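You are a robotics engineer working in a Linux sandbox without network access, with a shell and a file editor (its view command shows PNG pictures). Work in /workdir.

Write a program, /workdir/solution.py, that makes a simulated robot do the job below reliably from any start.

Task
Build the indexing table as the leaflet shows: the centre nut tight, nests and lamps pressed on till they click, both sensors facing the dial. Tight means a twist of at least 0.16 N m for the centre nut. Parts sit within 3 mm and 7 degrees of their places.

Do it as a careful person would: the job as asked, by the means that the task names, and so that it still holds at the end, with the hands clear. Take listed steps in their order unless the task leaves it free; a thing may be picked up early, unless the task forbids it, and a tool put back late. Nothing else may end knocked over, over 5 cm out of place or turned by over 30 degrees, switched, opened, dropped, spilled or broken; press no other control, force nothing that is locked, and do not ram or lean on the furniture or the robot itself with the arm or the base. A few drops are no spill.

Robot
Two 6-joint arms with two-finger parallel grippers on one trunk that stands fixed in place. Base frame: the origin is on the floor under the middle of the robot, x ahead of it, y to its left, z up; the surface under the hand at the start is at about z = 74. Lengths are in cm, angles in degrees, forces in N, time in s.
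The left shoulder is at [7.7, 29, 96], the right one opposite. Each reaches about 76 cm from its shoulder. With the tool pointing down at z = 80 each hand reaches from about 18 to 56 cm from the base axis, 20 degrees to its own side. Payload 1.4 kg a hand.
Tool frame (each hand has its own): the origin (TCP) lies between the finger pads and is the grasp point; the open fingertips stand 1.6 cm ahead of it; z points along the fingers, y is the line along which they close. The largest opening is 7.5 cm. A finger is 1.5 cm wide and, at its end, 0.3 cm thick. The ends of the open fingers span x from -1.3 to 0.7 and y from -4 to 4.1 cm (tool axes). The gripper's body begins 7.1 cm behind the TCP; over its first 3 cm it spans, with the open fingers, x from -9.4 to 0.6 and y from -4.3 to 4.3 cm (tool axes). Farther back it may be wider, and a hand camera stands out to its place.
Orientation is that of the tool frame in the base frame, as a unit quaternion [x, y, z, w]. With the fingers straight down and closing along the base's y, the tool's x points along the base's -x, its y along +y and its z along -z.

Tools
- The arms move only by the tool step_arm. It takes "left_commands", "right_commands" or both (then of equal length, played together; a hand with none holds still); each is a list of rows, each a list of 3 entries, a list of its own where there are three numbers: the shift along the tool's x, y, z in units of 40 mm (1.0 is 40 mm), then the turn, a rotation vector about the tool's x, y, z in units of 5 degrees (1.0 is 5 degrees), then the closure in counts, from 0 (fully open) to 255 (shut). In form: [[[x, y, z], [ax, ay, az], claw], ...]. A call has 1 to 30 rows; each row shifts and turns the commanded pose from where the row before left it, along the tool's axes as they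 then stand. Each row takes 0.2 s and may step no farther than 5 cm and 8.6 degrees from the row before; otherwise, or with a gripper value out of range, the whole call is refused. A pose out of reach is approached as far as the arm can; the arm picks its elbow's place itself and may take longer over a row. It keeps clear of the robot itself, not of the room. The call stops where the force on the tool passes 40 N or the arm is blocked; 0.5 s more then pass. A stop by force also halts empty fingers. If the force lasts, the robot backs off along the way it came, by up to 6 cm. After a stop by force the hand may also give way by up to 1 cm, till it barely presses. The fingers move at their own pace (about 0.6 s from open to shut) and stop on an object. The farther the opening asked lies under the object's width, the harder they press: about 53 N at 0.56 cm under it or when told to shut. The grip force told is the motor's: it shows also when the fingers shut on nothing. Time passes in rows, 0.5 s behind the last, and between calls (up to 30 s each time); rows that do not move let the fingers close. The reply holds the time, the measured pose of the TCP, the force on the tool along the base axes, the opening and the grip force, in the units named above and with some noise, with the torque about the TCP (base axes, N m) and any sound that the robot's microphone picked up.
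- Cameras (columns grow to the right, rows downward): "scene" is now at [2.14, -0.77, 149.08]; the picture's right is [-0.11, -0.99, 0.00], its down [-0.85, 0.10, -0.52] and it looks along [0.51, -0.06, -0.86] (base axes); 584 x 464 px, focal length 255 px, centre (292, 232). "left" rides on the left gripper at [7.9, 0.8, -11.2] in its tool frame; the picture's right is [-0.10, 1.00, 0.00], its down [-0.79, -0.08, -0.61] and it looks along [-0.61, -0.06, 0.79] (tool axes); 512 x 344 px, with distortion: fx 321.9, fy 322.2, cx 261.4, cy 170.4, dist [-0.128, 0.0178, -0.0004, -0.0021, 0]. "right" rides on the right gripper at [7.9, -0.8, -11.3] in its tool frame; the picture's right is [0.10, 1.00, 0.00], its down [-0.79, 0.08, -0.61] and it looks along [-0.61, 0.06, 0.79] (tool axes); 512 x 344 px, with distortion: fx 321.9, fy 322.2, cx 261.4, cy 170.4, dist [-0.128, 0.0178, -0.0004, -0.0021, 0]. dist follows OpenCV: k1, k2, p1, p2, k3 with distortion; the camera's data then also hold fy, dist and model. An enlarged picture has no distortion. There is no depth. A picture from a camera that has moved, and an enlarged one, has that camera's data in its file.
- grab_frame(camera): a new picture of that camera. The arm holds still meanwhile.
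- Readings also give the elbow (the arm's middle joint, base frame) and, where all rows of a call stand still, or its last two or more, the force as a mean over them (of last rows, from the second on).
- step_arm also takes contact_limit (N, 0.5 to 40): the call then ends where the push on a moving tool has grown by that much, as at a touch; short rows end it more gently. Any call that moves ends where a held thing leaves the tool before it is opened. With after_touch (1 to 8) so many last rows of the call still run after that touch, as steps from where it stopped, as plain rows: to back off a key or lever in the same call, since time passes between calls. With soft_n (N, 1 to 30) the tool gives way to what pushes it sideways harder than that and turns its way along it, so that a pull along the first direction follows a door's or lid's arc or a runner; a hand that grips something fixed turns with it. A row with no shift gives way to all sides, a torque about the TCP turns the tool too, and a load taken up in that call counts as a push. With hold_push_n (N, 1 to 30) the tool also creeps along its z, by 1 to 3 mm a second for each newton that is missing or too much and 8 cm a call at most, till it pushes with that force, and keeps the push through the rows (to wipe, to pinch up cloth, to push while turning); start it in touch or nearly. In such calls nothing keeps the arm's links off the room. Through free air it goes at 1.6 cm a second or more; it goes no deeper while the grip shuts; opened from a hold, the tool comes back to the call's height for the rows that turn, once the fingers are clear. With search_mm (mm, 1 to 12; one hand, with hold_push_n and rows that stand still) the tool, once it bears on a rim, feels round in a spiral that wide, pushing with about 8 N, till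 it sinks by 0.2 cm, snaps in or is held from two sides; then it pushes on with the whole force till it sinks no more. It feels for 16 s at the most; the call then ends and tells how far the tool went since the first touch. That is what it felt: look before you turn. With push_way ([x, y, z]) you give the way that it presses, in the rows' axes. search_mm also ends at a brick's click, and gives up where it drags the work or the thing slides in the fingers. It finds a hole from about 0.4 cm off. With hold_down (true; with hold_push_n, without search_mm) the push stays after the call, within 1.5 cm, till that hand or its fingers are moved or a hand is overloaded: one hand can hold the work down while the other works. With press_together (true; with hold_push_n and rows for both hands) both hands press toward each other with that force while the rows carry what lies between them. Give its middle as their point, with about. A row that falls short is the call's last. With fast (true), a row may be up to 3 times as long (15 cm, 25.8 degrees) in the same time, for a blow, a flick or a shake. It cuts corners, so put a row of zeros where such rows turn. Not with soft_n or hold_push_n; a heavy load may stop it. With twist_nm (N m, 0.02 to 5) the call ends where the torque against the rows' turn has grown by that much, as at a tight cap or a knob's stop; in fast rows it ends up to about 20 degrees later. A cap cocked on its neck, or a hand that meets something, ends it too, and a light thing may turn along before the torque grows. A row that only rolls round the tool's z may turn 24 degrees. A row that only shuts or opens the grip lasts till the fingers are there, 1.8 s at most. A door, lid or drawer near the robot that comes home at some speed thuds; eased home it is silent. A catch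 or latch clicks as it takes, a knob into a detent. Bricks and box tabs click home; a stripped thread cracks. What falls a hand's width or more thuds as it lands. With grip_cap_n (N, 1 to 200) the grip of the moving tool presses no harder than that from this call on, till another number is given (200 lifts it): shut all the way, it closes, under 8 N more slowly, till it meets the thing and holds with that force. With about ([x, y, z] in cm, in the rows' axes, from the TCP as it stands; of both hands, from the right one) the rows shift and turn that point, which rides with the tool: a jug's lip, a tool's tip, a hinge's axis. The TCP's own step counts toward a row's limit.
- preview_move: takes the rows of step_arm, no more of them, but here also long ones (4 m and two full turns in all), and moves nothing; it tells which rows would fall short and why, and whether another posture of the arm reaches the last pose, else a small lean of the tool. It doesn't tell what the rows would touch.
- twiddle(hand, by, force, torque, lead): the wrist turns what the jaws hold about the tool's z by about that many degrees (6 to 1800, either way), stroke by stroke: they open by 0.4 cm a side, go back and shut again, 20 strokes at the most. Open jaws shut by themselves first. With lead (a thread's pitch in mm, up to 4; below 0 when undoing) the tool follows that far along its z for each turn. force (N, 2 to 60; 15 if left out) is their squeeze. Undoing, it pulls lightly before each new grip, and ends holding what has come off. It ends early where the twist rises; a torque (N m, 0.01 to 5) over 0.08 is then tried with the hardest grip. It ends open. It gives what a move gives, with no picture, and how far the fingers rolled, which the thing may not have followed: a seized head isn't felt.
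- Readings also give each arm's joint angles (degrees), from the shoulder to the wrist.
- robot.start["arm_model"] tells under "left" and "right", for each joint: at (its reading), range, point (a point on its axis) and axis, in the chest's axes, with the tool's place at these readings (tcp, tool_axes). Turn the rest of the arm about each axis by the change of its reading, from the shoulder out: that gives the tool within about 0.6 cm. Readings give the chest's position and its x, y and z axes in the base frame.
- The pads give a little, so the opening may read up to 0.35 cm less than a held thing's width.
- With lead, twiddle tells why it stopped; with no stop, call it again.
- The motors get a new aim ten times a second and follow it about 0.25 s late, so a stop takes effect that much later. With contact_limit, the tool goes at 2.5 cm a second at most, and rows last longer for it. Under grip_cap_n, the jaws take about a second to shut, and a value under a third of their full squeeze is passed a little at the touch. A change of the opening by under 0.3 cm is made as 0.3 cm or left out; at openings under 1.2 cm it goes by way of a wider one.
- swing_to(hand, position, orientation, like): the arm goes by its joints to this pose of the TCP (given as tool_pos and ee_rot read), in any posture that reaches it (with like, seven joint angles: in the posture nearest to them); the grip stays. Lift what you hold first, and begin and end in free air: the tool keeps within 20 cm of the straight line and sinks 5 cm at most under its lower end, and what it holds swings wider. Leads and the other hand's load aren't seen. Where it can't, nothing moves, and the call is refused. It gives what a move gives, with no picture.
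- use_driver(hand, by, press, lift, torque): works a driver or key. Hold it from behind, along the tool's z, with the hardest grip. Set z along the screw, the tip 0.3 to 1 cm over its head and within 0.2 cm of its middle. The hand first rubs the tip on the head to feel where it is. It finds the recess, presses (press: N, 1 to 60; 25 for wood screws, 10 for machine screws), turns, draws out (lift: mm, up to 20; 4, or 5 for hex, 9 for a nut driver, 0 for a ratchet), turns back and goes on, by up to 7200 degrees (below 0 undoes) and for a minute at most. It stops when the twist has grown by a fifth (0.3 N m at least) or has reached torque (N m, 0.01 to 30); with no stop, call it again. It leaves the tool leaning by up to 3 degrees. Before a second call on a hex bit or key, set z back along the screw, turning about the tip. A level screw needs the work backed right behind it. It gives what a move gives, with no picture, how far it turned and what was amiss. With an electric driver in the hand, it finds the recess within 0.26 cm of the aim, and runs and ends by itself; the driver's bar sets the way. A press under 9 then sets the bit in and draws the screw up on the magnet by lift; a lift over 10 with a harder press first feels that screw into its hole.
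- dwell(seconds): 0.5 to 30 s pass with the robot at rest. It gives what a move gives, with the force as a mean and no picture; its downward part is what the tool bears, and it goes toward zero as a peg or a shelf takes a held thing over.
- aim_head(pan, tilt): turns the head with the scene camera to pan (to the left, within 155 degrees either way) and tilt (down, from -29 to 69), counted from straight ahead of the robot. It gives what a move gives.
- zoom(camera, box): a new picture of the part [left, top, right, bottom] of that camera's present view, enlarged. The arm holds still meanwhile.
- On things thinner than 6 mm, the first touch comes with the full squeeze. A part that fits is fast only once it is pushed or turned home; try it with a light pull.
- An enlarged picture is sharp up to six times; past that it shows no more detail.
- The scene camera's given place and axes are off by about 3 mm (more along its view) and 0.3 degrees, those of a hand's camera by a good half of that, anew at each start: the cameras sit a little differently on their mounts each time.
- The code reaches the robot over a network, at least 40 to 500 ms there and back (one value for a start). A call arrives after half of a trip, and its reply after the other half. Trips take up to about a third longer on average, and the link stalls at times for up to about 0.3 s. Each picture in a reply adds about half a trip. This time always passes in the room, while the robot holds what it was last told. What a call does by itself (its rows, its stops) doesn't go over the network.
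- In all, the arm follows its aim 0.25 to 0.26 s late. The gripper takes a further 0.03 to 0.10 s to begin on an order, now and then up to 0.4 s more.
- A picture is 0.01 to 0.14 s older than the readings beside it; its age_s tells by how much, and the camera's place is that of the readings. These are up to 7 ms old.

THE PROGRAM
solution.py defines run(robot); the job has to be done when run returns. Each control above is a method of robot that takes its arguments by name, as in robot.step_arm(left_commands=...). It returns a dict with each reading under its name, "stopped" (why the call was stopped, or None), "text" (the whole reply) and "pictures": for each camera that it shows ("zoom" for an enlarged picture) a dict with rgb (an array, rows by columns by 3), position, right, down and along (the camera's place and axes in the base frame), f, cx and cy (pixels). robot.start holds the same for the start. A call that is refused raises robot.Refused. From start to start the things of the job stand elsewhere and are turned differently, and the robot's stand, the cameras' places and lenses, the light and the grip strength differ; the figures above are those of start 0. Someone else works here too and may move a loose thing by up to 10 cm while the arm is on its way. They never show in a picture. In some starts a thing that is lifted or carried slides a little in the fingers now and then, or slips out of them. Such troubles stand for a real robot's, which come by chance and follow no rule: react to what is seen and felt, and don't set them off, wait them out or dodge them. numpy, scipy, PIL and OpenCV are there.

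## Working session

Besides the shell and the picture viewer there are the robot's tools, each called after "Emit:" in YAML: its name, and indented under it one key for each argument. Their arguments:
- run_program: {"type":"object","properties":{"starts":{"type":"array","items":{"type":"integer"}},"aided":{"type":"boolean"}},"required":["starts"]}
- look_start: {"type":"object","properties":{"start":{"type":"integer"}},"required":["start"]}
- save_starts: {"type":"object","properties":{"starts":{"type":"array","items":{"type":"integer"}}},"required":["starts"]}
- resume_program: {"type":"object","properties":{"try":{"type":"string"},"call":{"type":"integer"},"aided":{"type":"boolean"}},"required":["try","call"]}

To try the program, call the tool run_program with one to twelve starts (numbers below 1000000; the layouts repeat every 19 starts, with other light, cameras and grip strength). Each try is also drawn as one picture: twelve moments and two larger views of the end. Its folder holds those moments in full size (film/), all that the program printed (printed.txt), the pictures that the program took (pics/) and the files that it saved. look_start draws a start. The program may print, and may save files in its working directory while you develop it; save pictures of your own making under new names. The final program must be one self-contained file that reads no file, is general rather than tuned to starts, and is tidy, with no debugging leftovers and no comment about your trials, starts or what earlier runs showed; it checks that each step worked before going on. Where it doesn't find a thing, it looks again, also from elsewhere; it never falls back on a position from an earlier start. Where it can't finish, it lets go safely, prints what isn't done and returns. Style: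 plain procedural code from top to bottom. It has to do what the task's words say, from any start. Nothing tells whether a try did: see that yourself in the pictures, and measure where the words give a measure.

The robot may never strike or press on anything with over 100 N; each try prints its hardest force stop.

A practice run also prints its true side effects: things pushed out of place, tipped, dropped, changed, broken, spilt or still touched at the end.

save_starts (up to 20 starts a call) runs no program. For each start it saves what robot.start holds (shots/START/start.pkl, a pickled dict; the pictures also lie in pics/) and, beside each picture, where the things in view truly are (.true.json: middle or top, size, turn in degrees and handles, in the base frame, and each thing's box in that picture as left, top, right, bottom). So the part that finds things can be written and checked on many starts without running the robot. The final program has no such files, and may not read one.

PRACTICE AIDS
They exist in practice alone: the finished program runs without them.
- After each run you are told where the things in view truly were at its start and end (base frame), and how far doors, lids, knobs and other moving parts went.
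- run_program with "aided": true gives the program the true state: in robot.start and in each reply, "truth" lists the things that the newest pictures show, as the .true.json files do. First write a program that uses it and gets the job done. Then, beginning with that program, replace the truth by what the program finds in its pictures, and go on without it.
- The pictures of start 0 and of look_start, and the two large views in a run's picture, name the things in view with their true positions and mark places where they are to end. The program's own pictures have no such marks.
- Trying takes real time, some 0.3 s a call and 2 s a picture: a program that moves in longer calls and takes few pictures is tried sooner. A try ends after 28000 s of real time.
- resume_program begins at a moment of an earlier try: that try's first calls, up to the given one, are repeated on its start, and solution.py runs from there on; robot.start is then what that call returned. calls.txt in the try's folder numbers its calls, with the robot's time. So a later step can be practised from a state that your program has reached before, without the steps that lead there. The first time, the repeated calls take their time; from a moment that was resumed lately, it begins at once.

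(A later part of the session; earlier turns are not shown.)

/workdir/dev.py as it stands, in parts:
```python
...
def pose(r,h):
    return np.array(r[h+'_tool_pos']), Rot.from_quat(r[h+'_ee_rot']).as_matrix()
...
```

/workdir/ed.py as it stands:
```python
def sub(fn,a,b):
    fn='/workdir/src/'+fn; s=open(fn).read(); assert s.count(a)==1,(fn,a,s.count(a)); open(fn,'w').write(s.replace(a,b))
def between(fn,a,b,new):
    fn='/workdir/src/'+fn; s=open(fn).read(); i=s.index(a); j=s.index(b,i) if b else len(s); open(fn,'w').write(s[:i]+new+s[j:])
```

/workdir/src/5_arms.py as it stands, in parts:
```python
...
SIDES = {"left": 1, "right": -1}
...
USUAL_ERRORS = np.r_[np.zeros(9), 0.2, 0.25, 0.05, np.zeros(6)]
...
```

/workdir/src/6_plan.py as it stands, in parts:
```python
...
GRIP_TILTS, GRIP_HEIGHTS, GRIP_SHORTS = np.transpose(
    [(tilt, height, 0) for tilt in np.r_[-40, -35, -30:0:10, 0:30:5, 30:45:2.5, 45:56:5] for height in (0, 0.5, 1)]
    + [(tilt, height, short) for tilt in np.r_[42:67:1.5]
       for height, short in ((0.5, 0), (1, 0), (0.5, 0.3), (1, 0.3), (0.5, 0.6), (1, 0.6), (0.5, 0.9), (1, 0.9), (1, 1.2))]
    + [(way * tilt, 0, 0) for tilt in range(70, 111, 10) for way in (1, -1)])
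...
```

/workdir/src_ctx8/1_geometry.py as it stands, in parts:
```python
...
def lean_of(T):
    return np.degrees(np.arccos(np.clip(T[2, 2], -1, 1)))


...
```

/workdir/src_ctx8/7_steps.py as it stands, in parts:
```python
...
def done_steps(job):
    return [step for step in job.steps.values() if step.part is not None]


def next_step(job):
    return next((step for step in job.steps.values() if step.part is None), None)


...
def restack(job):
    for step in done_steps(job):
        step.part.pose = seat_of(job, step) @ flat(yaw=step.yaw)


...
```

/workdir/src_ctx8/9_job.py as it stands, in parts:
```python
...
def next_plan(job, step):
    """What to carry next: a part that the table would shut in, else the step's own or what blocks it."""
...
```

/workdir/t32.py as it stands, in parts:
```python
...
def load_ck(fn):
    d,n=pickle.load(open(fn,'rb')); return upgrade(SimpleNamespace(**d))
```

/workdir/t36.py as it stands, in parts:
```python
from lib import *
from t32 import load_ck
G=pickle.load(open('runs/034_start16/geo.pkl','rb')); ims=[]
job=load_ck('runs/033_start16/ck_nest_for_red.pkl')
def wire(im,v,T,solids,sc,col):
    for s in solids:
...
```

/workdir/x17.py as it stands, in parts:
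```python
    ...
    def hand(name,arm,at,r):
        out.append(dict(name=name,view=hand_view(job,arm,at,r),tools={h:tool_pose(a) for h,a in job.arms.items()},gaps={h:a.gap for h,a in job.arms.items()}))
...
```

```bash
cd /workdir && cat src/8_moves.py
```

```text
# ---------------------------------------------------------------- looking round

def find_fixtures(job):
    """Finds the base plate, the leaflet and the bench; the plate also shows how the head camera is off."""
    for pan in (0, 20, -20):
        take_readings(job, job.robot.aim_head(pan=pan, tilt=58))
        wide, close = bench_pictures(job)
        found = find_base(close)
        if found["share"] > 0.3:
            break
    require(found["share"] > 0.3, "the base plate is not in sight")
    job.base = flat(*found["pose"][:2, 3], PLATE_Z, yaw_of(found["pose"]))
    wide["pose"] = job.head = job.base @ inv(found["pose"]) @ close["pose"]
    job.leaflet = find_leaflet(wide, job.base)["pose"]
    job.bench = find_bench(wide, job.base)


def survey(job):
    """Sees with the head camera which parts are still where they were, and finds the others."""
    view = dict(bench_pictures(job)[1], pose=job.head)
    for step in reversed(done_steps(job)):
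        if step.rise < 2 and not step.fasten and all(other.on != step.name for other in done_steps(job)):
            found = fit(view, KINDS[step.kind].model, step.part.pose, (0.15, 0.15, 0.05, 0.5, 0.5, 3),
                        fixed_solids(job, step.part))
            log('  still', step.name, found["share"], found["count"])
            if found["count"] > 40 and found["share"] < 0.66:
                step.part.pose, step.part = None, None
    for part in loose_parts(job):
        found = sighted_at(job, view, part, part.pose)
        if found:
            part.pose = found["pose"] if found["score"] > 0.35 else None
    step = next_step(job)
    log('  missing', [p.kind for p in missing_parts(job)] if len(missing_parts(job)) < 9 else 'many'); sought = missing_parts(job)
    for part in missing_parts(job, step.kind)[:1] if step else ():
        part.astray = True
        found = sighted_at(job, view, part, raised(seat_of(job, step), step.rest / 2))
        part.pose = found["pose"] if found and found["score"] > 0.35 else None
    for astray in (False, True):
        find_parts(job, view, astray)
    log('SURVEY', [(p.kind, None if p.pose is None else p.pose[:3, 3], p.astray) for p in sought if len(sought) < 9 or p.pose is None or p.astray]); keep_survey(job, view)


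def look_from(job, arm, point, turn, tilt, distance):
    """A picture of a point from a hand that is turned aside so far and tilted at least so much."""
    x, y, _ = point - shoulder(arm.hand)
    R = tool_turn(np.degrees(np.arctan2(y, x)) + turn, tilt + np.arange(0, 30, 5))
    poses = frame(point - R @ (distance * np.array([-0.42, 0, 0.9]) + arm.mount[:3, 3]), R)
    poses[:, 2, 3] = np.maximum(poses[:, 2, 3], PLATE_Z + 13)
    travel(job, arm, poses[(strain(arm, poses) + 0.1 * np.arange(len(poses))).argmin()])
    return hand_view(job, arm)


def calibrate_on_base(job, arm):
    """Looks at the base plate from several sides and fits the arm's errors."""
    for side in ((0, 0, 32), (-55, 5, 29), (-20, 25, 27), (20, 0, 25), (55, 15, 27)):
        view = look_from(job, arm, apply(job.base, (1.5, -2, 0)), *side)
        if not arm.sightings:
            on_plate = silhouette(view, BASE[:1], job.base) > 0
            arm.gain = arm.gain * 146 / np.median(view["rgb"][on_plate], 0)
            view = hand_view(job, arm)
        blockers = in_the_way(arm) + solids_of(job.parts)
        guesses = [job.base @ flat(yaw=yaw) for yaw in range(-8, 9, 2)]
        pose, _ = search(view, BASE, guesses, 4, blockers, pixels_per_cm=4)
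        found = fit(view, BASE, pose, (2, 2, 2, 5, 5, 5), blockers, (14, 10, 7, 5, 3, 2))
        if found["share"] > 0.45:
            note_sighting(job, arm, found)
            calibrate(job, arm)
    log('CAL', arm.hand, len(arm.sightings), arm.errors)
    require(len(arm.sightings) >= 3, "the hand's camera doesn't see the base plate")


def search_by_hand(job, arm):
    """Looks for missing parts behind the table, on it and beside it, from where the head can't look."""
    side, arm.asked_gap = SIDES[arm.hand], OPENING
    for x, y, turn in ((17, 2 * side, -35), (0, 0, -20), (-5, 0, 45), (10, 35 * side, 0)):
        if missing_parts(job):
            view = look_from(job, arm, apply(job.base, (x, y, 0)), turn * side, -5, 30)
            for astray in (False, True):
                find_parts(job, view, astray, in_the_way(arm))
            log('  by hand', arm.hand, x, y, [p.kind for p in missing_parts(job)]); keep_survey(job, view)


def look_round(job):
    if job.base is None:
        find_fixtures(job)
    survey(job)
    for arm in job.arms.values():
        if len(arm.sightings) < 3:
            calibrate_on_base(job, arm)
        search_by_hand(job, arm)
        park(job, arm)


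def close_view(job, arm, kind, pose, spare):
    middle, size = extent(KINDS[kind].model)
    return hand_view(job, arm, apply(pose, middle), size + spare)


def right_way_round(view, kind, pose, blockers):
    """Of a part's pose and those that look alike, the one that the picture bears out best."""
    poses, scores = [pose, *(pose @ other for other in kind.alike)], []
    for guess in poses:
        found = fit(view, kind.model, guess, (0.15, 0.15, 0.15, 1, 1, 1), blockers, (6, 3))
        scores.append(found["share"] + search(view, kind.model, [found["pose"]], 0.08, blockers, 14)[1])
    log('  alike', scores[0], np.sort(scores)[::-1][:3]) if len(scores) > 1 else None
    return poses[np.argmax(scores)] if max(scores) > scores[0] + 0.05 else pose


def look_at(job, arm, part, pose, radius):
    """Where the hand's camera sees a resting part, within radius of a pose."""
    kind = KINDS[part.kind]
    view = close_view(job, arm, part.kind, pose, radius)
    blockers = in_the_way(arm) + scenery(job, part)
    if len(visible_edges(view, kind.model, pose, blockers)[0]) < 25:
        return pose
    lean = 6 if part.astray else 0.3
    spread = (0.6, 0.6, 0.5, lean, lean, 5 if kind.turn else 0.01)
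    for slide, yaws, pixels_per_cm in ((radius, range(-42, 43, 6), 8), (0.25, range(-12, 13, 3), 14)):
        pivot = middle_of(part.kind, pose)
        guesses = [pivot @ flat(yaw=yaw) @ inv(pivot) @ pose for yaw in (yaws if kind.turn or part.astray else [0])]
        best, score = search(view, kind.model, guesses, slide, blockers, pixels_per_cm, level=False)
        fits = [fit(view, kind.model, start, spread, blockers, (12, 8, 5, 3)) for start in (pose, best)]
        found = fits[0] if fits[0]["share"] > fits[1]["share"] + 0.1 else fits[1]
        pose = found["pose"]
    log('  look', part.kind, score, found["share"], step_to(part.pose, pose))
    if score + found["share"] < 1.05:
        part.pose = None
    require(part.pose is not None, "it isn't where it was")
    if radius > 1 and len(kind.alike) and (part.astray or kind.turn == 360):
        return right_way_round(view, kind, pose, blockers)
    return pose


def note_pose(part, pose):
    part.astray = part.astray or lean_of(pose) > 20
    part.pose = pose if part.astray else flat(*pose[:2, 3], BENCH_Z, yaw_of(pose))


# ---------------------------------------------------------------- taking parts

def held_pose(arm):
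    return tool_pose(arm) @ arm.hold


def holding_at(arm, place, height=0.0):
    """The tool's pose that has the held part so high over a place."""
    return raised(place, height) @ inv(arm.hold)


def squeezed(kind, hold):
    """The pose in the tool that the flat jaws give to a part: between them, and square to them."""
    heading = yaw_of(inv(hold) @ flat(yaw=90)) - 90
    if KINDS[kind].flats:
        heading = heading - wrapped(heading, 90)
    lean = np.degrees(np.arctan2(hold[0, 2], hold[2, 2]))
    return frame(hold[:3, 3] * [1, 0, 1], rot("y", lean) @ rot("z", -heading))


def close_on(job, arm, part, pose, grip, force):
    """Brings the open jaws round a resting part, by sight, and shuts them on it; gives its pose."""
    width = KINDS[part.kind].width
    for _ in range(3):
        creep(job, arm, pose @ grip)
        pose = look_at(job, arm, part, pose, 0.6)
        miss = apply(tool_pose(arm), PAD) - apply(pose @ grip, PAD)
        log('  grip miss', miss)
        if (norm(miss[:2]) < 0.3 and abs(miss[2]) < 0.2) or miss[2] > 1.2:
            break
    require(norm(miss) < 0.7, "the jaws don't get round it")
    set_gap(job, arm, 0, grip_cap_n=force)
    log('  gap', arm.gap)
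    require(0.7 * width < arm.gap < width + 0.6, "the jaws missed it")
    arm.load, arm.hold = part, squeezed(part.kind, inv(tool_pose(arm)) @ pose)
    part.pose, part.astray = None, False
    return pose


def pick_up(job, arm, part, grip):
    """Looks at a part from above and grips it, unless it lies so that another grip has to be chosen."""
    kind, planned = KINDS[part.kind], part.pose
    above = apply(planned, kind.corners)[:, 2].max() + 2.6 - apply(planned @ grip, PAD)[2]
    arm.asked_gap = kind.width * (np.abs(grip[:2, 1]).sum() if kind.flats else 1) + JAW_PLAY
    travel(job, arm, raised(planned @ grip, max(HOVER, above)))
    stay(job, arm)
    pose = look_at(job, arm, part, planned, 1.8)
    note_pose(part, pose)
    change = step_to(planned, part.pose)
    if norm(change[:3]) > 1.2 or norm(change[3:]) > 10 or np.isinf(strain(arm, [part.pose @ grip])[0]):
        log('  REPLAN', change)
        return
    move(job, arm, raised(pose @ grip, 1.5))
    pose = look_at(job, arm, part, pose, 0.6)
    creep(job, arm, raised(pose @ grip, 1.0))
    short = norm(apply(grip, PAD)[:2])
    close_on(job, arm, part, pose, grip, LIGHT_GRIP if short > 0.5 else FIRM_GRIP)


def check_hold(job, arm):
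    """Sees that the part is still in the fingers, and measures it anew where it has slid."""
    kind, guess = KINDS[arm.load.kind], held_pose(arm)
    if arm.gap < 0.6 * kind.width:
        arm.load = None
    require(arm.load is not None, "it slipped out of the fingers")
    view = close_view(job, arm, arm.load.kind, guess, 0.8)
    blockers = placed(fingers_at(arm.gap), tool_pose(arm))
    across = tool_pose(arm)[:3, 1]
    pivot = frame(apply(guess, extent(kind.model)[0]), np.c_[np.cross(across, guess[:3, 2]), across, guess[:3, 2]])
    spin = 3 if kind.turn and not kind.flats else 0.1
    found = fit_about(view, kind.model, guess, pivot, (0.05, 0.05, 0.05, 0.2, 0.5, spin), blockers)
    start = guess
    if found["share"] < 0.7:
        guesses = [raised(pivot, -drop) @ frame(R=rot("y", lean) @ rot("z", yaw)) @ inv(pivot) @ guess
                   for drop in (0, 0.4, 0.8, 1.2) for lean in (0, -8, 8, -16, 16)
                   for yaw in ((0, -6, 6, -12, 12) if spin > 1 else (0,))]
        start, _ = search(view, kind.model, guesses, 0.4, blockers, 12, level=False)
        start = tool_pose(arm) @ squeezed(arm.load.kind, inv(tool_pose(arm)) @ start)
    loose = fit_about(view, kind.model, start, pivot, (0.5, 0.1, 0.5, 0.3, 5, spin), blockers, (14, 10, 6, 4, 3))
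    log('  hold', found["step"], found["share"], 'loose', step_to(guess, loose["pose"]), loose["share"], 'SLID' if loose["share"] > found["share"] + 0.12 else '')
    if loose["share"] > found["share"] + 0.12:
        found = loose
    arm.hold = inv(tool_pose(arm)) @ found["pose"]


def open_jaws(job, arm):
    """Takes the strain off a part that stands, and opens the jaws round it."""
    part = arm.load
    part.pose, arm.load = held_pose(arm), None
    play(job, arm, paced(arm, [arm.motors + arm.droop], 1.0))
    set_gap(job, arm, KINDS[part.kind].width + JAW_PLAY)


def let_go(job, arm):
    open_jaws(job, arm)
    move(job, arm, raised(tool_pose(arm), HOVER))


# ---------------------------------------------------------------- putting parts on

# Where to aim at each try: off by so much in x and y, and turned by so much.
TRIES = [(0, 0, 0), (0, 0, 0), (0, 0, 0), (0.14, 0, 1.5), (-0.07, 0.12, -1.5), (-0.07, -0.12, 0),
         (-0.22, 0, 3), (0.11, -0.19, -3), (0.11, 0.19, 0), (0, 0, 0), (0.3, 0, -5), (0, 0.3, 5), (-0.3, 0, 0), (0, -0.3, 0)]


def see_seat(job, arm, step):
    """A step's seat as this arm sees it now: by the base plate first, then by what it sits on."""
    view, shift = hand_view(job, arm), np.eye(4)
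    built = placed(BASE, job.base) + solids_of(other.part for other in done_steps(job))
    found = fit_about(view, built, np.eye(4), job.base, (0.2, 0.2, 0.2, 0.3, 0.3, 0.3), in_the_way(arm))
    found["pose"] = found["pose"] @ job.base
    if found["share"] > 0.4:
        before = camera_pose(arm)
        note_sighting(job, arm, found)
        calibrate(job, arm)
        view["pose"] = camera_pose(arm)
        shift = view["pose"] @ inv(before) @ found["pose"] @ inv(job.base)
    carrier = job.steps.get(step.on)
    while carrier and carrier.on and not KINDS[carrier.kind].turn:
        carrier = job.steps[carrier.on]
    if carrier is None or not KINDS[carrier.kind].turn:
        return shift @ seat_of(job, step)
    riders = [other.part for other in done_steps(job) if rides_on(job, other, carrier)]
    found = fit_about(view, solids_of(riders), shift, shift @ carrier.part.pose, (0.06, 0.06, 0.04, 0.15, 0.15, 2),
                      in_the_way(arm) + placed(scenery(job, *riders), shift))
    log('  carrier', carrier.name, found["step"], found["share"], found["count"], 'yaw', carrier.yaw + found["step"][5])
    if found["share"] < 0.4:
        return shift @ seat_of(job, step)
    seat = found["pose"] @ seat_of(job, step)
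    carrier.yaw = np.clip(carrier.yaw + found["step"][5], -6, 6)
    restack(job)
    return seat


def height_over(arm, place):
    return held_pose(arm)[2, 3] - place[2, 3]


def sink(job, arm, place, top, bottom):
    """Lowers the held part past the height top, bit by bit while it goes; tells how high it stops."""
    goal = top - 0.6
    while True:
        lower(job, arm, holding_at(arm, place, goal), 3.5)
        height = height_over(arm, place)
        log('  sink', goal, step_to(place, held_pose(arm)))
        if goal <= bottom or height > goal + 0.3:
            return height
        goal = max(height - 1.0, bottom)


def wiggle(job, arm, place, height):
    """Turns a part that has caught on its shaft to and fro, under a light push."""
    poses = [holding_at(arm, place @ flat(yaw=yaw), height - 0.3) for yaw in (1.5, 3, 4.5, 1.5, -1.5, -3, -4.5, -2, 1, 0)]
    play(job, arm, leading(arm, poses, 3.5))


def holds_fast(job, arm):
    """Tries with a light pull whether the held part is fastened."""
    pose = held_pose(arm)
    lower(job, arm, holding_at(arm, pose, 0.4), -5)
    lifted = height_over(arm, pose)
    lower(job, arm, holding_at(arm, pose), 1)
    log('  pull', lifted)
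    return lifted < 0.75


def click_home(job, arm):
    """Presses harder and harder until the part clicks, and eases off again; tells whether it did."""
    joints = arm.motors
    for push in (18, 23, 28, 33, 38):
        if not arm.load.clicked:
            play(job, arm, paced(arm, [joints + bearing(arm, joints, push)], 0.6))
            log('  press', push, arm.load.clicked, job.robot.last[arm.hand + '_wrist_force'])
    stay(job, arm, joints)
    log('  click', arm.load.clicked, arm.hand)
    require(arm.load.clicked or not holds_fast(job, arm), "it is stuck without a click")
    return arm.load.clicked


def feel_on(job, arm, step, turn):
    """Carries the held part to its seat and tries round about until it goes on; gives the seat as seen."""
    seat, height, entered = seat_of(job, step), step.rise, False
    travel(job, arm, holding_at(arm, seat @ turn, step.rise + 1.6))
    for count, (x, y, yaw) in enumerate(TRIES):
        if count % 3 == 0 or entered:
            settle(job, arm, holding_at(arm, seat @ turn, min(step.rise, height + 1) + 1.0), learning=0 if count else 0.3)
            check_hold(job, arm)
            seat = see_seat(job, arm, step)
        place = seat @ flat(x, y, 0, yaw) @ turn
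        settle(job, arm, holding_at(arm, place, min(step.rise, height + 0.3) + 0.6))
        log('  hover', count, step_to(seat @ turn, held_pose(arm)))
        height = sink(job, arm, place, min(step.rise, height + 0.3), step.rest - 0.2)
        if step.rest + 0.3 < height < step.rise - 0.9:
            wiggle(job, arm, place, height)
            log('  wiggled', height, height_over(arm, place))
            height = sink(job, arm, place, height_over(arm, place), step.rest - 0.2)
        entered = height < step.rest + (0.1 if step.fasten == "screw" else 0.2) + 0.015 * count
        if entered and (step.fasten != "click" or click_home(job, arm)):
            log('  HOME', step.name, count, step_to(seat @ turn, held_pose(arm)))
            return seat
    raise RuntimeError("it doesn't go on")


def stroke(job, arm, place, grip, end, drop=0.0, push=0.0, **options):
    """Takes a grip round an upright axis to the turn end; gives how far that was clockwise, and any stop."""
    def still_to_go():
        return yaw_of(inv(place @ flat(yaw=end)) @ tool_pose(arm) @ inv(grip))

    angle = still_to_go()
    poses = [place @ flat(0, 0, -share * drop, end + (1 - share) * angle) @ grip for share in np.linspace(0, 1, 40)[1:]]
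    stopped = play(job, arm, paced(arm, leading(arm, poses, push), 4.0), **options)["stopped"]
    return angle - still_to_go(), stopped


def turn_nut(job, arm, seat, turns, push):
    """One stroke down the thread under a light grip, which ends where the twist rises."""
    place, drop = frame(held_pose(arm)[:3, 3], seat[:3, :3]), THREAD_PITCH * (turns[0] - turns[1]) / 360
    return stroke(job, arm, place, inv(arm.hold), turns[1], drop, push, twist_nm=0.28, grip_cap_n=LIGHT_GRIP)


def tighten(job, arm):
    """Turns the nut on in small steps; tells whether the twist shows it to be tight."""
    start, twists = held_pose(arm), []
    for turned in range(3, 46, 3):
        reply = play(job, arm, leading(arm, [holding_at(arm, start @ flat(yaw=-turned))] * 3))
        twists.append(reply[arm.hand + "_torque"][2])
        log('  tighten', turned, reply[arm.hand + "_torque"])
        if twists[-1] > 0.45:
            return True
    return np.median(twists[-7:]) > 0.3


def screw_down(job, arm, seat, turns):
    """Runs the caught nut down its thread, gripping it anew for each stroke, and tightens it."""
    nut, grip = arm.load, inv(arm.hold)
    grip[:3, 3] -= np.r_[apply(grip, PAD)[:2], apply(grip, FINGERS[1]["corners"])[:, 2].min() - KINDS["nut"].tips[0]]
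    seen, left, firm = held_pose(arm), min(height_over(arm, seat), THREAD_LENGTH), False
    for _ in range(50):
        place = frame(seen[:3, 3], seat[:3, :3])
        open_jaws(job, arm)
        stroke(job, arm, place, grip, turns[0])
        seen = close_on(job, arm, nut, place @ flat(yaw=turns[0]), grip, FIRM_GRIP if firm else LIGHT_GRIP)
        if firm and tighten(job, arm):
            return
        turned, stopped = (0, None) if firm else turn_nut(job, arm, seat, turns, 0)
        left -= THREAD_PITCH * turned / 360
        firm = not firm and (bool(stopped) or left < 0)
        log('  stroke', turned, left, step_to(seat, seen)[:3], firm)
    raise RuntimeError("the nut doesn't get tight")


def longest_stroke(job, arm, seat):
    """The two turns of the held nut between which the hand moves most freely."""
    turns = np.arange(0, 360, 10)
    costs = turn_costs(job, arm, seat, turns, 0)
    options = [(maximum_filter1d(costs, 2 * half + 1, mode="wrap") - 0.25 * half, half) for half in range(3, 8)]
    costs, half = min(options, key=lambda option: option[0].min())
    require(np.isfinite(costs.min()), "the hand can't turn the nut")
    return turns[costs.argmin()] + 10 * half, turns[costs.argmin()] - 10 * half


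def best_turn(job, arm, place, rise):
    """The turn at which the held part is best set at a place."""
    turns = turns_of(arm.load.kind)
    costs = turn_costs(job, arm, place, turns, rise)
    log('  turn cost', costs.min())
    require(np.isfinite(costs.min()), "the hand can't set it there with this grip")
    return turns[costs.argmin()]


def centre_dial(job, arm):
    """Turns the dial, by the part that the hand has just set on it, to the middle of its play."""
    dial = job.steps["dial"]
    turned = yaw_of(inv(job.base) @ dial.part.pose)
    log('  dial turned', turned)
    if abs(turned) > 1:
        settle(job, arm, job.base @ flat(yaw=-turned) @ inv(job.base) @ tool_pose(arm))
        dial.yaw -= turned / 2


def check_seated(job, arm, step):
    """Sees that a part that has been let go sits on its seat; else it counts as loose again."""
    part, kind, seat = step.part, KINDS[step.kind], see_seat(job, arm, step)
    blockers = in_the_way(arm) + placed(scenery(job, part), seat @ inv(seat_of(job, step)))
    spread = (0.1, 0.1, 0.3, 1, 1, 3 if kind.turn else 0.01)
    view = close_view(job, arm, step.kind, seat, 0.5)
    found = fit(view, kind.model, seat, spread, blockers)
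    miss = step_to(seat, right_way_round(view, kind, found["pose"], blockers) if kind.turn == 360 else found["pose"])
    log('  SEATED', step.name, miss, found["share"], found["count"])
    sits = found["count"] < 25 or (found["share"] > 0.45 and np.abs(miss[:3]).max() < 0.3 and norm(miss[3:]) < 6)
    if not sits and not part.clicked:
        part.astray, step.part = True, None
    require(step.part, "it doesn't sit right")
    step.yaw = miss[5]
    restack(job)


def put_on(job, arm, step):
    """Sets the held part on its seat, unless it is caught there already, fastens it and lets go."""
    part, seat = arm.load, seat_of(job, step)
    turns = longest_stroke(job, arm, seat) if step.fasten == "screw" else [best_turn(job, arm, seat, step.rise)]
    caught = step.fasten and norm(step_to(seat, held_pose(arm))[:3]) < 1.5 and holds_fast(job, arm)
    if not caught:
        seat = feel_on(job, arm, step, flat(yaw=turns[0]))
    if step.fasten == "screw":
        if not caught:
            turn_nut(job, arm, seat, turns, 3)
            require(holds_fast(job, arm), "the nut hasn't caught the thread")
        screw_down(job, arm, seat, turns)
    elif caught:
        settle(job, arm, holding_at(arm, flat(*held_pose(arm)[:3, 3], yaw_of(held_pose(arm)))))
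        require(click_home(job, arm), "it doesn't click")
    if step.on and rides_on(job, job.steps[step.on], job.steps["dial"]):
        centre_dial(job, arm)
    let_go(job, arm)
    step.part = part
    restack(job)
    check_seated(job, arm, step)


def put_down(job, arm, spot):
    """Sets the held part on the bench."""
    part = arm.load
    place = spot @ flat(yaw=best_turn(job, arm, spot, 0))
    travel(job, arm, holding_at(arm, place, 1.5))
    check_hold(job, arm)
    require(sink(job, arm, place, 0.6, -1.0) < 1.2, "something is in the way on the bench")
    let_go(job, arm)
    part.moves += 1
    note_pose(part, part.pose)
```

```bash
cd /workdir && cat t5.py && cat t32.py t33.py && cat lib.py && cat t4.py t31.py && cat xf.py devhooks.py
```

```text
from lib import *
import sys,lib
def mkjob(s):
    L=pickle.load(open(f'shots/lay{s}.pkl','rb'))
    arms={h:SimpleNamespace(hand=h,errors=USUAL_ERRORS,load=None) for h in SIDES}
    return SimpleNamespace(base=L['base'],leaflet=L['leaflet'],bench=L['bench'],parts=[SimpleNamespace(kind=k,pose=T,failures=[],moves=0,astray=False,clicked=False) for k,T in L['parts']],steps=leaflet_steps(),arms=arms)
if __name__=='__main__':
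  for s in map(int,sys.argv[1:]):
    job=mkjob(s); t0=time.time(); out=[]
    for _ in range(40):
        st=next_step(job)
        if not st: break
        try: pl=next_plan(job,st)
        except RuntimeError as e: out.append('FAIL %s %s'%(st.name,e)); break
        sh=GRIP_SHORTS[pl.choice[1]]
        txt=f'{pl.part.kind[:9]}:{pl.arm.hand[0]}{GRIP_TILTS[pl.choice[1]]:.0f}'+(f's{sh}' if sh else '')+('>' if pl.spot is not None else '')+f'({pl.cost:.1f})'
        if pl.spot is not None or pl.cost>3: out.append(txt)
        if pl.spot is not None: pl.part.pose=pl.spot; pl.part.moves+=1
        else: st.part=pl.part; restack(job)
    print(s,'%.0fs'%(time.time()-t0),' | '.join(out),flush=True)
from lib import *
def upgrade(job):
    for p in job.parts: p.__dict__.setdefault('moves',0)
    for a in job.arms.values(): a.body=np.r_[filling(BODY, 1.6), filling(camera_housing(a.mount), 0.8)]
    return job
def load_ck(fn):
    d,n=pickle.load(open(fn,'rb')); return upgrade(SimpleNamespace(**d))
from t32 import *
from t31 import load_survey
def show(pl):
    if not np.isfinite(pl.cost): return 'inf'
    return f'{pl.part.kind} {pl.arm.hand} tilt {GRIP_TILTS[pl.choice[1]]} h {GRIP_HEIGHTS[pl.choice[1]]} short {GRIP_SHORTS[pl.choice[1]]} cost {pl.cost:.1f} -> '+('seat' if pl.spot is None else f'{pl.spot[:3,3]} axis {pl.spot[:3,2]}')
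def play_out(job,n=5):
    st=next_step(job)
    for _ in range(n):
        t0=time.time()
        try: pl=next_plan(job,st)
        except RuntimeError as e: print('  FAIL',e); return
        print('  %.0fs'%(time.time()-t0),show(pl)); pl.part.moves+=1
        if pl.spot is None: return
        else: pl.part.pose=pl.spot; pl.part.astray=lean_of(pl.spot)>40
if __name__=='__main__':
    for fn in ('032_start2/ck_far_post','032_start16/ck_tall_bush','032_start35/ck_tall_bush','032_start16/ck_nest_for_red'):
        print(fn); play_out(load_ck(f'runs/{fn}.pkl'))
    for fn in ('032_start19/survey817','032_start25/survey761'):
        job,view=load_survey(f'runs/{fn}.pkl'); print(fn)
        for p in job.parts: p.moves=0
        find_parts(job,view,True); play_out(job)
import glob,pickle,time,os
for f in sorted(glob.glob('/workdir/src/[1-9]_*.py')): exec(compile(open(f).read(),f,'exec'))
np.set_printoptions(precision=2,suppress=True,linewidth=170)
def draw(view,items,sc=1,blockers=()):
    im=cv2.resize(np.clip(view['rgb'][:,:,::-1],0,255).astype(np.uint8),None,fx=sc,fy=sc,interpolation=cv2.INTER_CUBIC)
    for (model,T),col in zip(items,[(0,255,255),(255,0,255),(0,255,0),(0,128,255)]*19):
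        X,u,n=visible_edges(view,model,T,blockers)
        for x,y in (u+.5)*sc-.5: cv2.circle(im,(int(x*16),int(y*16)),10,col,-1,cv2.LINE_AA,4)
    return im
def sheet(ims,cols,fn='v/a.png',sc=1):
    h=max(i.shape[0] for i in ims); w=max(i.shape[1] for i in ims); M=np.zeros((-(-len(ims)//cols)*h,cols*w,3),np.uint8)
    for k,i in enumerate(ims): r,c=divmod(k,cols); M[r*h:r*h+i.shape[0],c*w:c*w+i.shape[1]]=i
    cv2.imwrite(fn,cv2.resize(M,None,fx=sc,fy=sc,interpolation=cv2.INTER_AREA))
def log(*a): pass
from lib import *
import sys
def fresh():
    steps=leaflet_steps()
    return SimpleNamespace(steps=steps,parts=[SimpleNamespace(kind=s.kind,pose=None,astray=False,clicked=False,failures=[]) for s in steps.values()])
for s in map(int,sys.argv[1:]):
    d=f'runs/{"009" if s<10 else "010"}_start{s}'
    P=pickle.load(open(d+'/pics.pkl','rb')); t0=time.time()
    g=bench_gain(as_view(P[0])); wide=as_view(P[0],g); v=stitched([as_view(p,g) for p in P if p['tag']=='tile'])
    b=find_base(v); job=fresh(); job.base=base=flat(*b['pose'][:2,3],PLATE_Z,yaw_of(b['pose'])); E=base@inv(b['pose'])
    for w in(wide,v): w['pose']=E@w['pose']
    job.leaflet=find_leaflet(wide,base)['pose']; job.bench=find_bench(wide,base)
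    p=job.parts[0]; p.astray=True; f=sighted_at(job,v,p,seat_of(job,job.steps['tall bush']))
    find_parts(job,v,False)
    L=pickle.load(open(f'shots/lay{s}.pkl','rb'))
    err=max(min(norm(p.pose[:2,3]-T[:2,3]) for k,T in L['parts'] if k==p.kind) for p in job.parts if p.pose is not None)
    sc=[sighted_at(job,v,p,p.pose) for p in job.parts if p.pose is not None]
    print(s,'share %.2f'%b['share'],'missing',[p.kind for p in missing_parts(job)],'err %.2f'%err,'seat %.2f'%f['score'],'recheck min %.2f'%min(x['score'] for x in sc if x),'hidden',sum(x is None for x in sc),'t %.0f'%(time.time()-t0),flush=True)
# stray search on saved surveys: t31.py file.pkl:kind ...
from lib import *
import lib,sys
from t32 import upgrade
def load_survey(fn):
    d=pickle.load(open(fn,'rb')); view=dict(d['view'],rgb=cv2.imread(fn[:-3]+'png')[:,:,::-1].astype(np.float32).copy())
    return upgrade(SimpleNamespace(**d["job"])),view
if __name__=='__main__':
    ims=[]
    for a in sys.argv[1:]:
        fn,kind=a.split(':'); job,view=load_survey(fn)
        for p in job.parts:
            if p.kind==kind and p.astray: p.pose=None
        t0=time.time(); front=[]
        if view['rgb'].shape[1]==512:
            arm=min(job.arms.values(),key=lambda a:norm(camera_pose(a)[:3,3]-view['pose'][:3,3])); front=in_the_way(arm)
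        blockers,ground=fixed_solids(job)+front,cv2.erode(height_map(job,scenery(job)),np.ones((5,5)))
        F=sorted([locate_astray(view,kind,s,blockers,ground) for s in places_to_try(job,view,kind,blockers,True)],key=lambda f:-f['score'])
        print(a,'%.0fs'%(time.time()-t0),len(F),[(round(f['score'],2),f.get('count'),f['pose'][:3,3].round(1).tolist(),round(lean_of(f['pose']))) for f in F[:4] if 'pose' in f])
        im=draw(view,[(KINDS[kind].model,f['pose']) for f in F[:1]],blockers=blockers)
        if im.shape[1]>512:
            u=project(view,F[0]['pose'][:3,3]).astype(int); im=cv2.resize(im[max(0,u[1]-86):u[1]+86,max(0,u[0]-128):u[0]+128],None,fx=2,fy=2,interpolation=cv2.INTER_CUBIC)
        ims.append(im)
    sheet(ims,3,sc=.8)

def run(robot):
    robot=_Robot(robot); VERBOSE[0]=False; KEEP[0]=True
    go(restore(robot,BLOB) if 'BLOB' in globals() else new_job(robot))

# ======== dev hooks
import pickle, time, os, base64, traceback
np.set_printoptions(precision=2,suppress=True,linewidth=200)
_LOG=open('log.txt','w'); _N=[0,0,0.]; _T0=time.time()
def log(*a):
    print('[%d %.0f]'%(_N[1],_N[2]),*[round(float(x),3) if isinstance(x,(float,np.floating)) else x for x in a],file=_LOG,flush=True)
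def _draw(view,items,blockers=()):
    im=np.clip(view['rgb'][:,:,::-1],0,255).astype(np.uint8).copy()
    for (model,T),col in zip(items,[(0,255,255),(255,0,255),(0,255,0),(0,128,255)]*19):
        X,u,n=visible_edges(view,model,T,blockers)
        for x,y in u: cv2.circle(im,(int(x*16),int(y*16)),9,col,-1,cv2.LINE_AA,4)
    return im
_fit=fit; KEEP=[False]
def fit(view,model,T,spread,blockers=(),reaches=(6,4,3,2)):
    f=_fit(view,model,T,spread,blockers,reaches)
    if view['rgb'].shape[1]==512:
        _N[0]+=1; os.makedirs('f',exist_ok=True)
        im=_draw(view,[(model,f['pose'])],blockers); cv2.putText(im,'%d c%d %.2f'%(_N[0],_N[1],f['share']),(4,14),0,.5,(0,0,255),1)
        cv2.imwrite('f/%03d.jpg'%_N[0],im)
        name=next((k for k,v in KINDS.items() if v.model[0]['corners'] is model[0]['corners']),'model')
        log('   fit',_N[0],name,'share %.2f n %d'%(f['share'],f['count']),step_to(T,f['pose']))
        if KEEP[0]: pickle.dump(dict(rgb=cv2.imencode('.png',np.clip(view['rgb'],0,255).astype('uint8'))[1],view={k:view[k] for k in('f','centre','pose')},name=name,T=T,pose=f['pose'],blockers=blockers,spread=spread,model=model),open('f/%03d.pkl'%_N[0],'wb'))
    return f
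class _Robot:
    def __init__(s,r): s._r=r; s.start=r.start; s.Refused=r.Refused; s.last=r.start
    def __getattr__(s,n):
        def call(**kw):
            r=getattr(s._r,n)(**kw); _N[1]+=1
            if 'time_s' in r: _N[2]=r['time_s']; s.last=r
            opts={k:v for k,v in kw.items() if not k.endswith('commands')}
            if n not in('zoom','grab_frame'):
                h=kw.get('hand') or ('left' if 'left_commands' in kw else 'right')
                extra={k:v for k,v in r.items() if k not in s.start and k not in('stopped','text','pictures','truth','stops so far') and not k.startswith('stopped') and 'allow' not in k and 'mean' not in k}
                if VERBOSE[0] or r.get('stopped') or extra: log('  ',n,h[0],len(kw.get(h+'_commands',[])),opts or '','F',r.get(h+'_wrist_force'),'gap',r.get(h+'_finger_gap'),r.get(h+'_finger_force'),r.get('stopped') or '',extra or '')
            return r
        return call
VERBOSE=[True]
def checkpoint(job,name):
    d={k:v for k,v in vars(job).items() if k not in('robot','wide')}
    d['wide']={h:dict(v,rgb=np.zeros((344,512,0))) for h,v in job.wide.items()}
    pickle.dump((d,_N[1]),open(f'ck_{name}.pkl','wb')); log('checkpoint',name,'call',_N[1])
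def restore(robot,blob):
    d,n=pickle.loads(base64.b64decode(blob)); _N[1]=n
    return SimpleNamespace(robot=robot,**d)
def shot(job,name,cam='scene',at=None,mag=5):
    p=job.robot.grab_frame(camera=cam)['pictures'][cam]
    if at is not None:
        v=as_view(p); size=np.array(p['rgb'].shape[1::-1]); c=np.clip(project(v,at),size/mag/2,size-size/mag/2)
        p=job.robot.zoom(camera=cam,box=np.r_[c-size/mag/2,c+size/mag/2].tolist())['pictures']['zoom']
    cv2.imwrite(f's_{name}.jpg',p['rgb'][:,:,::-1]); return p

def keep_survey(job,view):
    im=_draw(view,[(KINDS[p.kind].model,p.pose) for p in job.parts if p.pose is not None]); cv2.imwrite('survey%d.jpg'%_N[1],im)
    cv2.imwrite('survey%d.png'%_N[1],np.clip(view['rgb'][:,:,::-1],0,255).astype('uint8'))
    pickle.dump(dict(view={k:view[k] for k in('f','centre','pose')},job={k:v for k,v in vars(job).items() if k not in('robot','wide')}),open('survey%d.pkl'%_N[1],'wb'))
_next_plan=next_plan; _CK=set()
def next_plan(job,step):
    if step.name not in _CK: _CK.add(step.name); checkpoint(job,step.name.replace(' ','_'))
    return _next_plan(job,step)
def go(job):
    try:
        work(job)
        if next_step(job): log('FAILED',next_step(job).name)
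        checkpoint(job,'end')
        clear_hands(job)
        for arm in job.arms.values(): park(job,arm)
        shot(job,'end',at=apply(job.base,(1.5,-2,3)),mag=4)
    except Exception: log('CRASH',traceback.format_exc())
    log('END',len(done_steps(job)),'real',time.time()-_T0)
```

```bash
cd /workdir && python3 - <<'E'
from ed import *
sub('t5.py',"""    arms={h:SimpleNamespace(hand=h,errors=USUAL_ERRORS,load=None) for h in SIDES}
""","""    from t32 import load_ck
    ref=load_ck('runs/033_start19/ck_tall_bush.pkl')
    arms={h:SimpleNamespace(hand=h,errors=USUAL_ERRORS,load=None,mount=ref.arms[h].mount,body=ref.arms[h].body) for h in SIDES}
""")
E
export OMP_NUM_THREADS=1 OPENBLAS_NUM_THREADS=1
(python3 t5.py 16 9 1 2 3 4 5 6 7 > /tmp/p1.txt 2>&1 &) ; /usr/bin/time -v python3 t5.py 0 8 10 11 12 13 14 15 17 18 > /tmp/p2.txt 2>/tmp/tm.txt; sleep 20; cat /tmp/p1.txt /tmp/p2.txt; grep -i "maximum res" /tmp/tm.txt
```

```text
Traceback (most recent call last):
  File "/workdir/t5.py", line 13, in <module>
    try: pl=next_plan(job,st)
            ~~~~~~~~~^^^^^^^^
  File "/workdir/src/9_job.py", line 48, in next_plan
    if part.moves < 2 and shut_in(job, part):
                          ~~~~~~~^^^^^^^^^^^
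  File "/workdir/src/9_job.py", line 41, in shut_in
    costs.append(min((grip_costs(arm, part.kind, part.pose, grounds) + askew(part.kind, 30)).min() for arm in job.arms.values()))
                 ~~~^^^^^^^^^^^^^^^^^^^^^^^^^^^^^^^^^^^^^^^^^^^^^^^^^^^^^^^^^^^^^^^^^^^^^^^^^^^^^^^^^^^^^^^^^^^^^^^^^^^^^^^^^^^^
  File "/workdir/src/9_job.py", line 41, in <genexpr>
    costs.append(min((grip_costs(arm, part.kind, part.pose, grounds) + askew(part.kind, 30)).min() for arm in job.arms.values()))
                      ~~~~~~~~~~^^^^^^^^^^^^^^^^^^^^^^^^^^^^^^^^^^^^
  File "/workdir/src/6_plan.py", line 124, in grip_costs
    costs = pose_costs(arm, kind, poses, grounds, rise).reshape(-1, len(BEARINGS))
            ~~~~~~~~~~^^^^^^^^^^^^^^^^^^^^^^^^^^^^^^^^^
  File "/workdir/src/6_plan.py", line 113, in pose_costs
    for ground, points, needed, penalty in ((tight, fingers, -0.1, np.inf), (tight, arm.body, 0, np.inf),
                                                                                    ^^^^^^^^
AttributeError: 'types.SimpleNamespace' object has no attribute 'body'Traceback (most recent call last):
  File "<stdin>", line 2, in <module>
  File "/workdir/ed.py", line 2, in sub
    fn='/workdir/src/'+fn; s=open(fn).read(); assert s.count(a)==1,(fn,a,s.count(a)); open(fn,'w').write(s.replace(a,b))
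                             ~~~~^^^^
FileNotFoundError: [Errno 2] No such file or directory: '/workdir/src/t5.py'
```

```bash
cd /workdir && python3 - <<'E'
from ed import *
sub('../t5.py',"""    arms={h:SimpleNamespace(hand=h,errors=USUAL_ERRORS,load=None) for h in SIDES}
""","""    from t32 import load_ck
    ref=load_ck('runs/033_start19/ck_tall_bush.pkl')
    arms={h:SimpleNamespace(hand=h,errors=USUAL_ERRORS,load=None,mount=ref.arms[h].mount,body=ref.arms[h].body) for h in SIDES}
""")
E
export OMP_NUM_THREADS=1 OPENBLAS_NUM_THREADS=1
python3 t5.py 16 9 1 2 3 4 5 6 7 > /tmp/p1.txt 2>&1 &
python3 t5.py 0 8 10 11 12 13 14 15 17 18 > /tmp/p2.txt 2>&1; wait; cat /tmp/p1.txt /tmp/p2.txt
```

```text
16 58s red lamp:r62s0.9>(33.1) | nest:r20>(2.9) | nest:r40>(3.9) | nest:r56s0.9>(17.8) | blue work:r0>(1.7) | post:l38(4.1) | post:l64>(7.4)
9 27s green lam:r32>(3.6) | post:r38(4.1) | sensor:l51>(8.2)
1 34s green lam:l30>(2.4) | nest:l32>(4.7) | sensor:l20>(3.1) | sensor:l-10>(6.5)
2 32s nest:r46>(6.3) | yellow wo:r55>(6.4) | post:l0>(6.1) | post:r38(4.6) | sensor:l0>(4.9) | sensor:r40(3.4) | sensor:l48>(9.2)
3 23s nest:r55>(6.0) | sensor:l45>(5.0)
4 29s nut:r35(3.8) | nest:l45>(4.1) | post:l0>(4.6) | post:r32(3.1) | sensor:l0>(3.2)
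5 20s post:l32(3.3) | green lam:r42>(3.9)
6 29s green lam:r38>(3.0) | green wor:r40(3.1) | post:l0>(3.7) | sensor:l0>(3.0) | sensor:l35>(3.8)
7 22s post:l30(3.1) | red lamp:r50>(4.5)
0 23s nest:l40>(4.0) | post:l32(3.2)
8 22s nut:l57>(9.9) | post:l32(3.2) | red lamp:r30(3.3)
10 24s nest:r40>(3.1) | post:l40(7.2) | post:l40(3.4)
11 23s tall bush:r40(4.4) | post:l32(3.2) | sensor:l40(3.8)
12 26s star whee:l40(3.6) | nest:l42>(4.6) | post:l32(3.2) | sensor:l54>(10.1)
13 29s crank:r50>(5.3) | nest:r0>(1.7)
14 27s blue work:r0>(1.5) | green wor:l45>(5.1) | red workp:r45>(3.9) | sensor:l42(4.5)
15 24s post:l32(3.2) | sensor:l0>(3.6) | red lamp:r50>(5.0)
17 27s nut:r35(5.1) | post:l32(3.2) | sensor:l20>(3.7) | sensor:l50>(6.4)
18 28s nest:l35(3.4) | post:l50>(4.4) | sensor:l25>(3.1)
```

```bash
cd /workdir && export OMP_NUM_THREADS=1 OPENBLAS_NUM_THREADS=1
cat > t39.py <<'E'
from t33 import *
import sys
def whole(job):
    t0=time.time(); out=[]
    for _ in range(45):
        st=next_step(job)
        if not st: break
        try: pl=next_plan(job,st)
        except RuntimeError as e: out.append('FAIL %s %s'%(st.name,e)); break
        sh=GRIP_SHORTS[pl.choice[1]]
        txt=f'[{len(done_steps(job))}]{pl.part.kind[:9]}:{pl.arm.hand[0]}{GRIP_TILTS[pl.choice[1]]:.0f}h{GRIP_HEIGHTS[pl.choice[1]]}'+(f's{sh}' if sh else '')+('>' if pl.spot is not None else '')+f'({pl.cost:.1f})'+str(pl.part.pose[:2,3].round(1))
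        if pl.spot is not None or pl.cost>5: out.append(txt)
        if pl.spot is not None: pl.part.pose=pl.spot; pl.part.moves+=1; pl.part.astray=lean_of(pl.spot)>40
        else: st.part=pl.part; restack(job)
    print('%.0fs'%(time.time()-t0),' | '.join(out),flush=True)
if __name__=='__main__':
    for fn in sys.argv[1:]:
        print(fn); whole(load_ck(fn))
E
python3 t39.py runs/033_start35/ck_tall_bush.pkl runs/033_start47/ck_tall_bush.pkl > /tmp/p1.txt 2>&1 &
python3 t39.py runs/033_start16/ck_tall_bush.pkl runs/032_start16/ck_tall_bush.pkl runs/032_start35/ck_tall_bush.pkl > /tmp/p2.txt 2>&1; wait; cat /tmp/p1.txt /tmp/p2.txt
```

```text
runs/033_start35/ck_tall_bush.pkl
63s [0]red lamp:r62h1.0s0.9>(33.6)[ 78.4 -26.7] | [7]nest:r20h0.0>(2.6)[ 57.2 -19.6] | [8]nest:r40h0.0>(3.9)[ 66.8 -17.5] | [9]nest:r56h0.5s0.9>(17.8)[69.3 -0.6] | [10]blue work:r0h0.0>(1.7)[ 41.6 -48.6] | [15]post:l62h0.5>(6.9)[69.6 51.3]
runs/033_start47/ck_tall_bush.pkl
29s [0]green lam:r30h0.0>(3.4)[60.  -4.3] | [17]sensor:l51h1.0s0.3>(10.8)[68.2  0.4]
runs/033_start16/ck_tall_bush.pkl
61s [0]red lamp:r62h1.0s0.9>(33.5)[ 80.  -26.6] | [7]nest:r20h0.0>(2.7)[ 58.7 -19.5] | [9]nest:r57h0.5s0.9>(18.5)[70.8 -0.5] | [10]blue work:r0h0.0>(1.7)[ 43.1 -48.5] | [15]post:l63h0.5>(7.1)[71.  51.4]
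runs/032_start16/ck_tall_bush.pkl
61s [0]red lamp:r62h1.0s0.9>(33.7)[ 80.  -26.6] | [7]nest:r20h0.0>(2.7)[ 58.7 -19.5] | [8]nest:r40h0.0>(3.9)[ 68.3 -17.4] | [9]nest:r57h0.5s0.9>(18.7)[70.8 -0.5] | [10]blue work:r0h0.0>(1.7)[ 43.1 -48.5] | [15]post:l63h0.5>(7.1)[71.  51.4]
runs/032_start35/ck_tall_bush.pkl
58s [0]red lamp:r62h1.0s0.9>(33.6)[ 78.4 -26.7] | [7]nest:r20h0.0>(2.6)[ 57.2 -19.6] | [8]nest:r40h0.0>(3.9)[ 66.8 -17.5] | [9]nest:r56h0.5s0.9>(17.8)[69.3 -0.6] | [10]blue work:r0h0.0>(1.7)[ 41.6 -48.6] | [15]post:l63h0.5>(7.0)[69.6 51.3]
```

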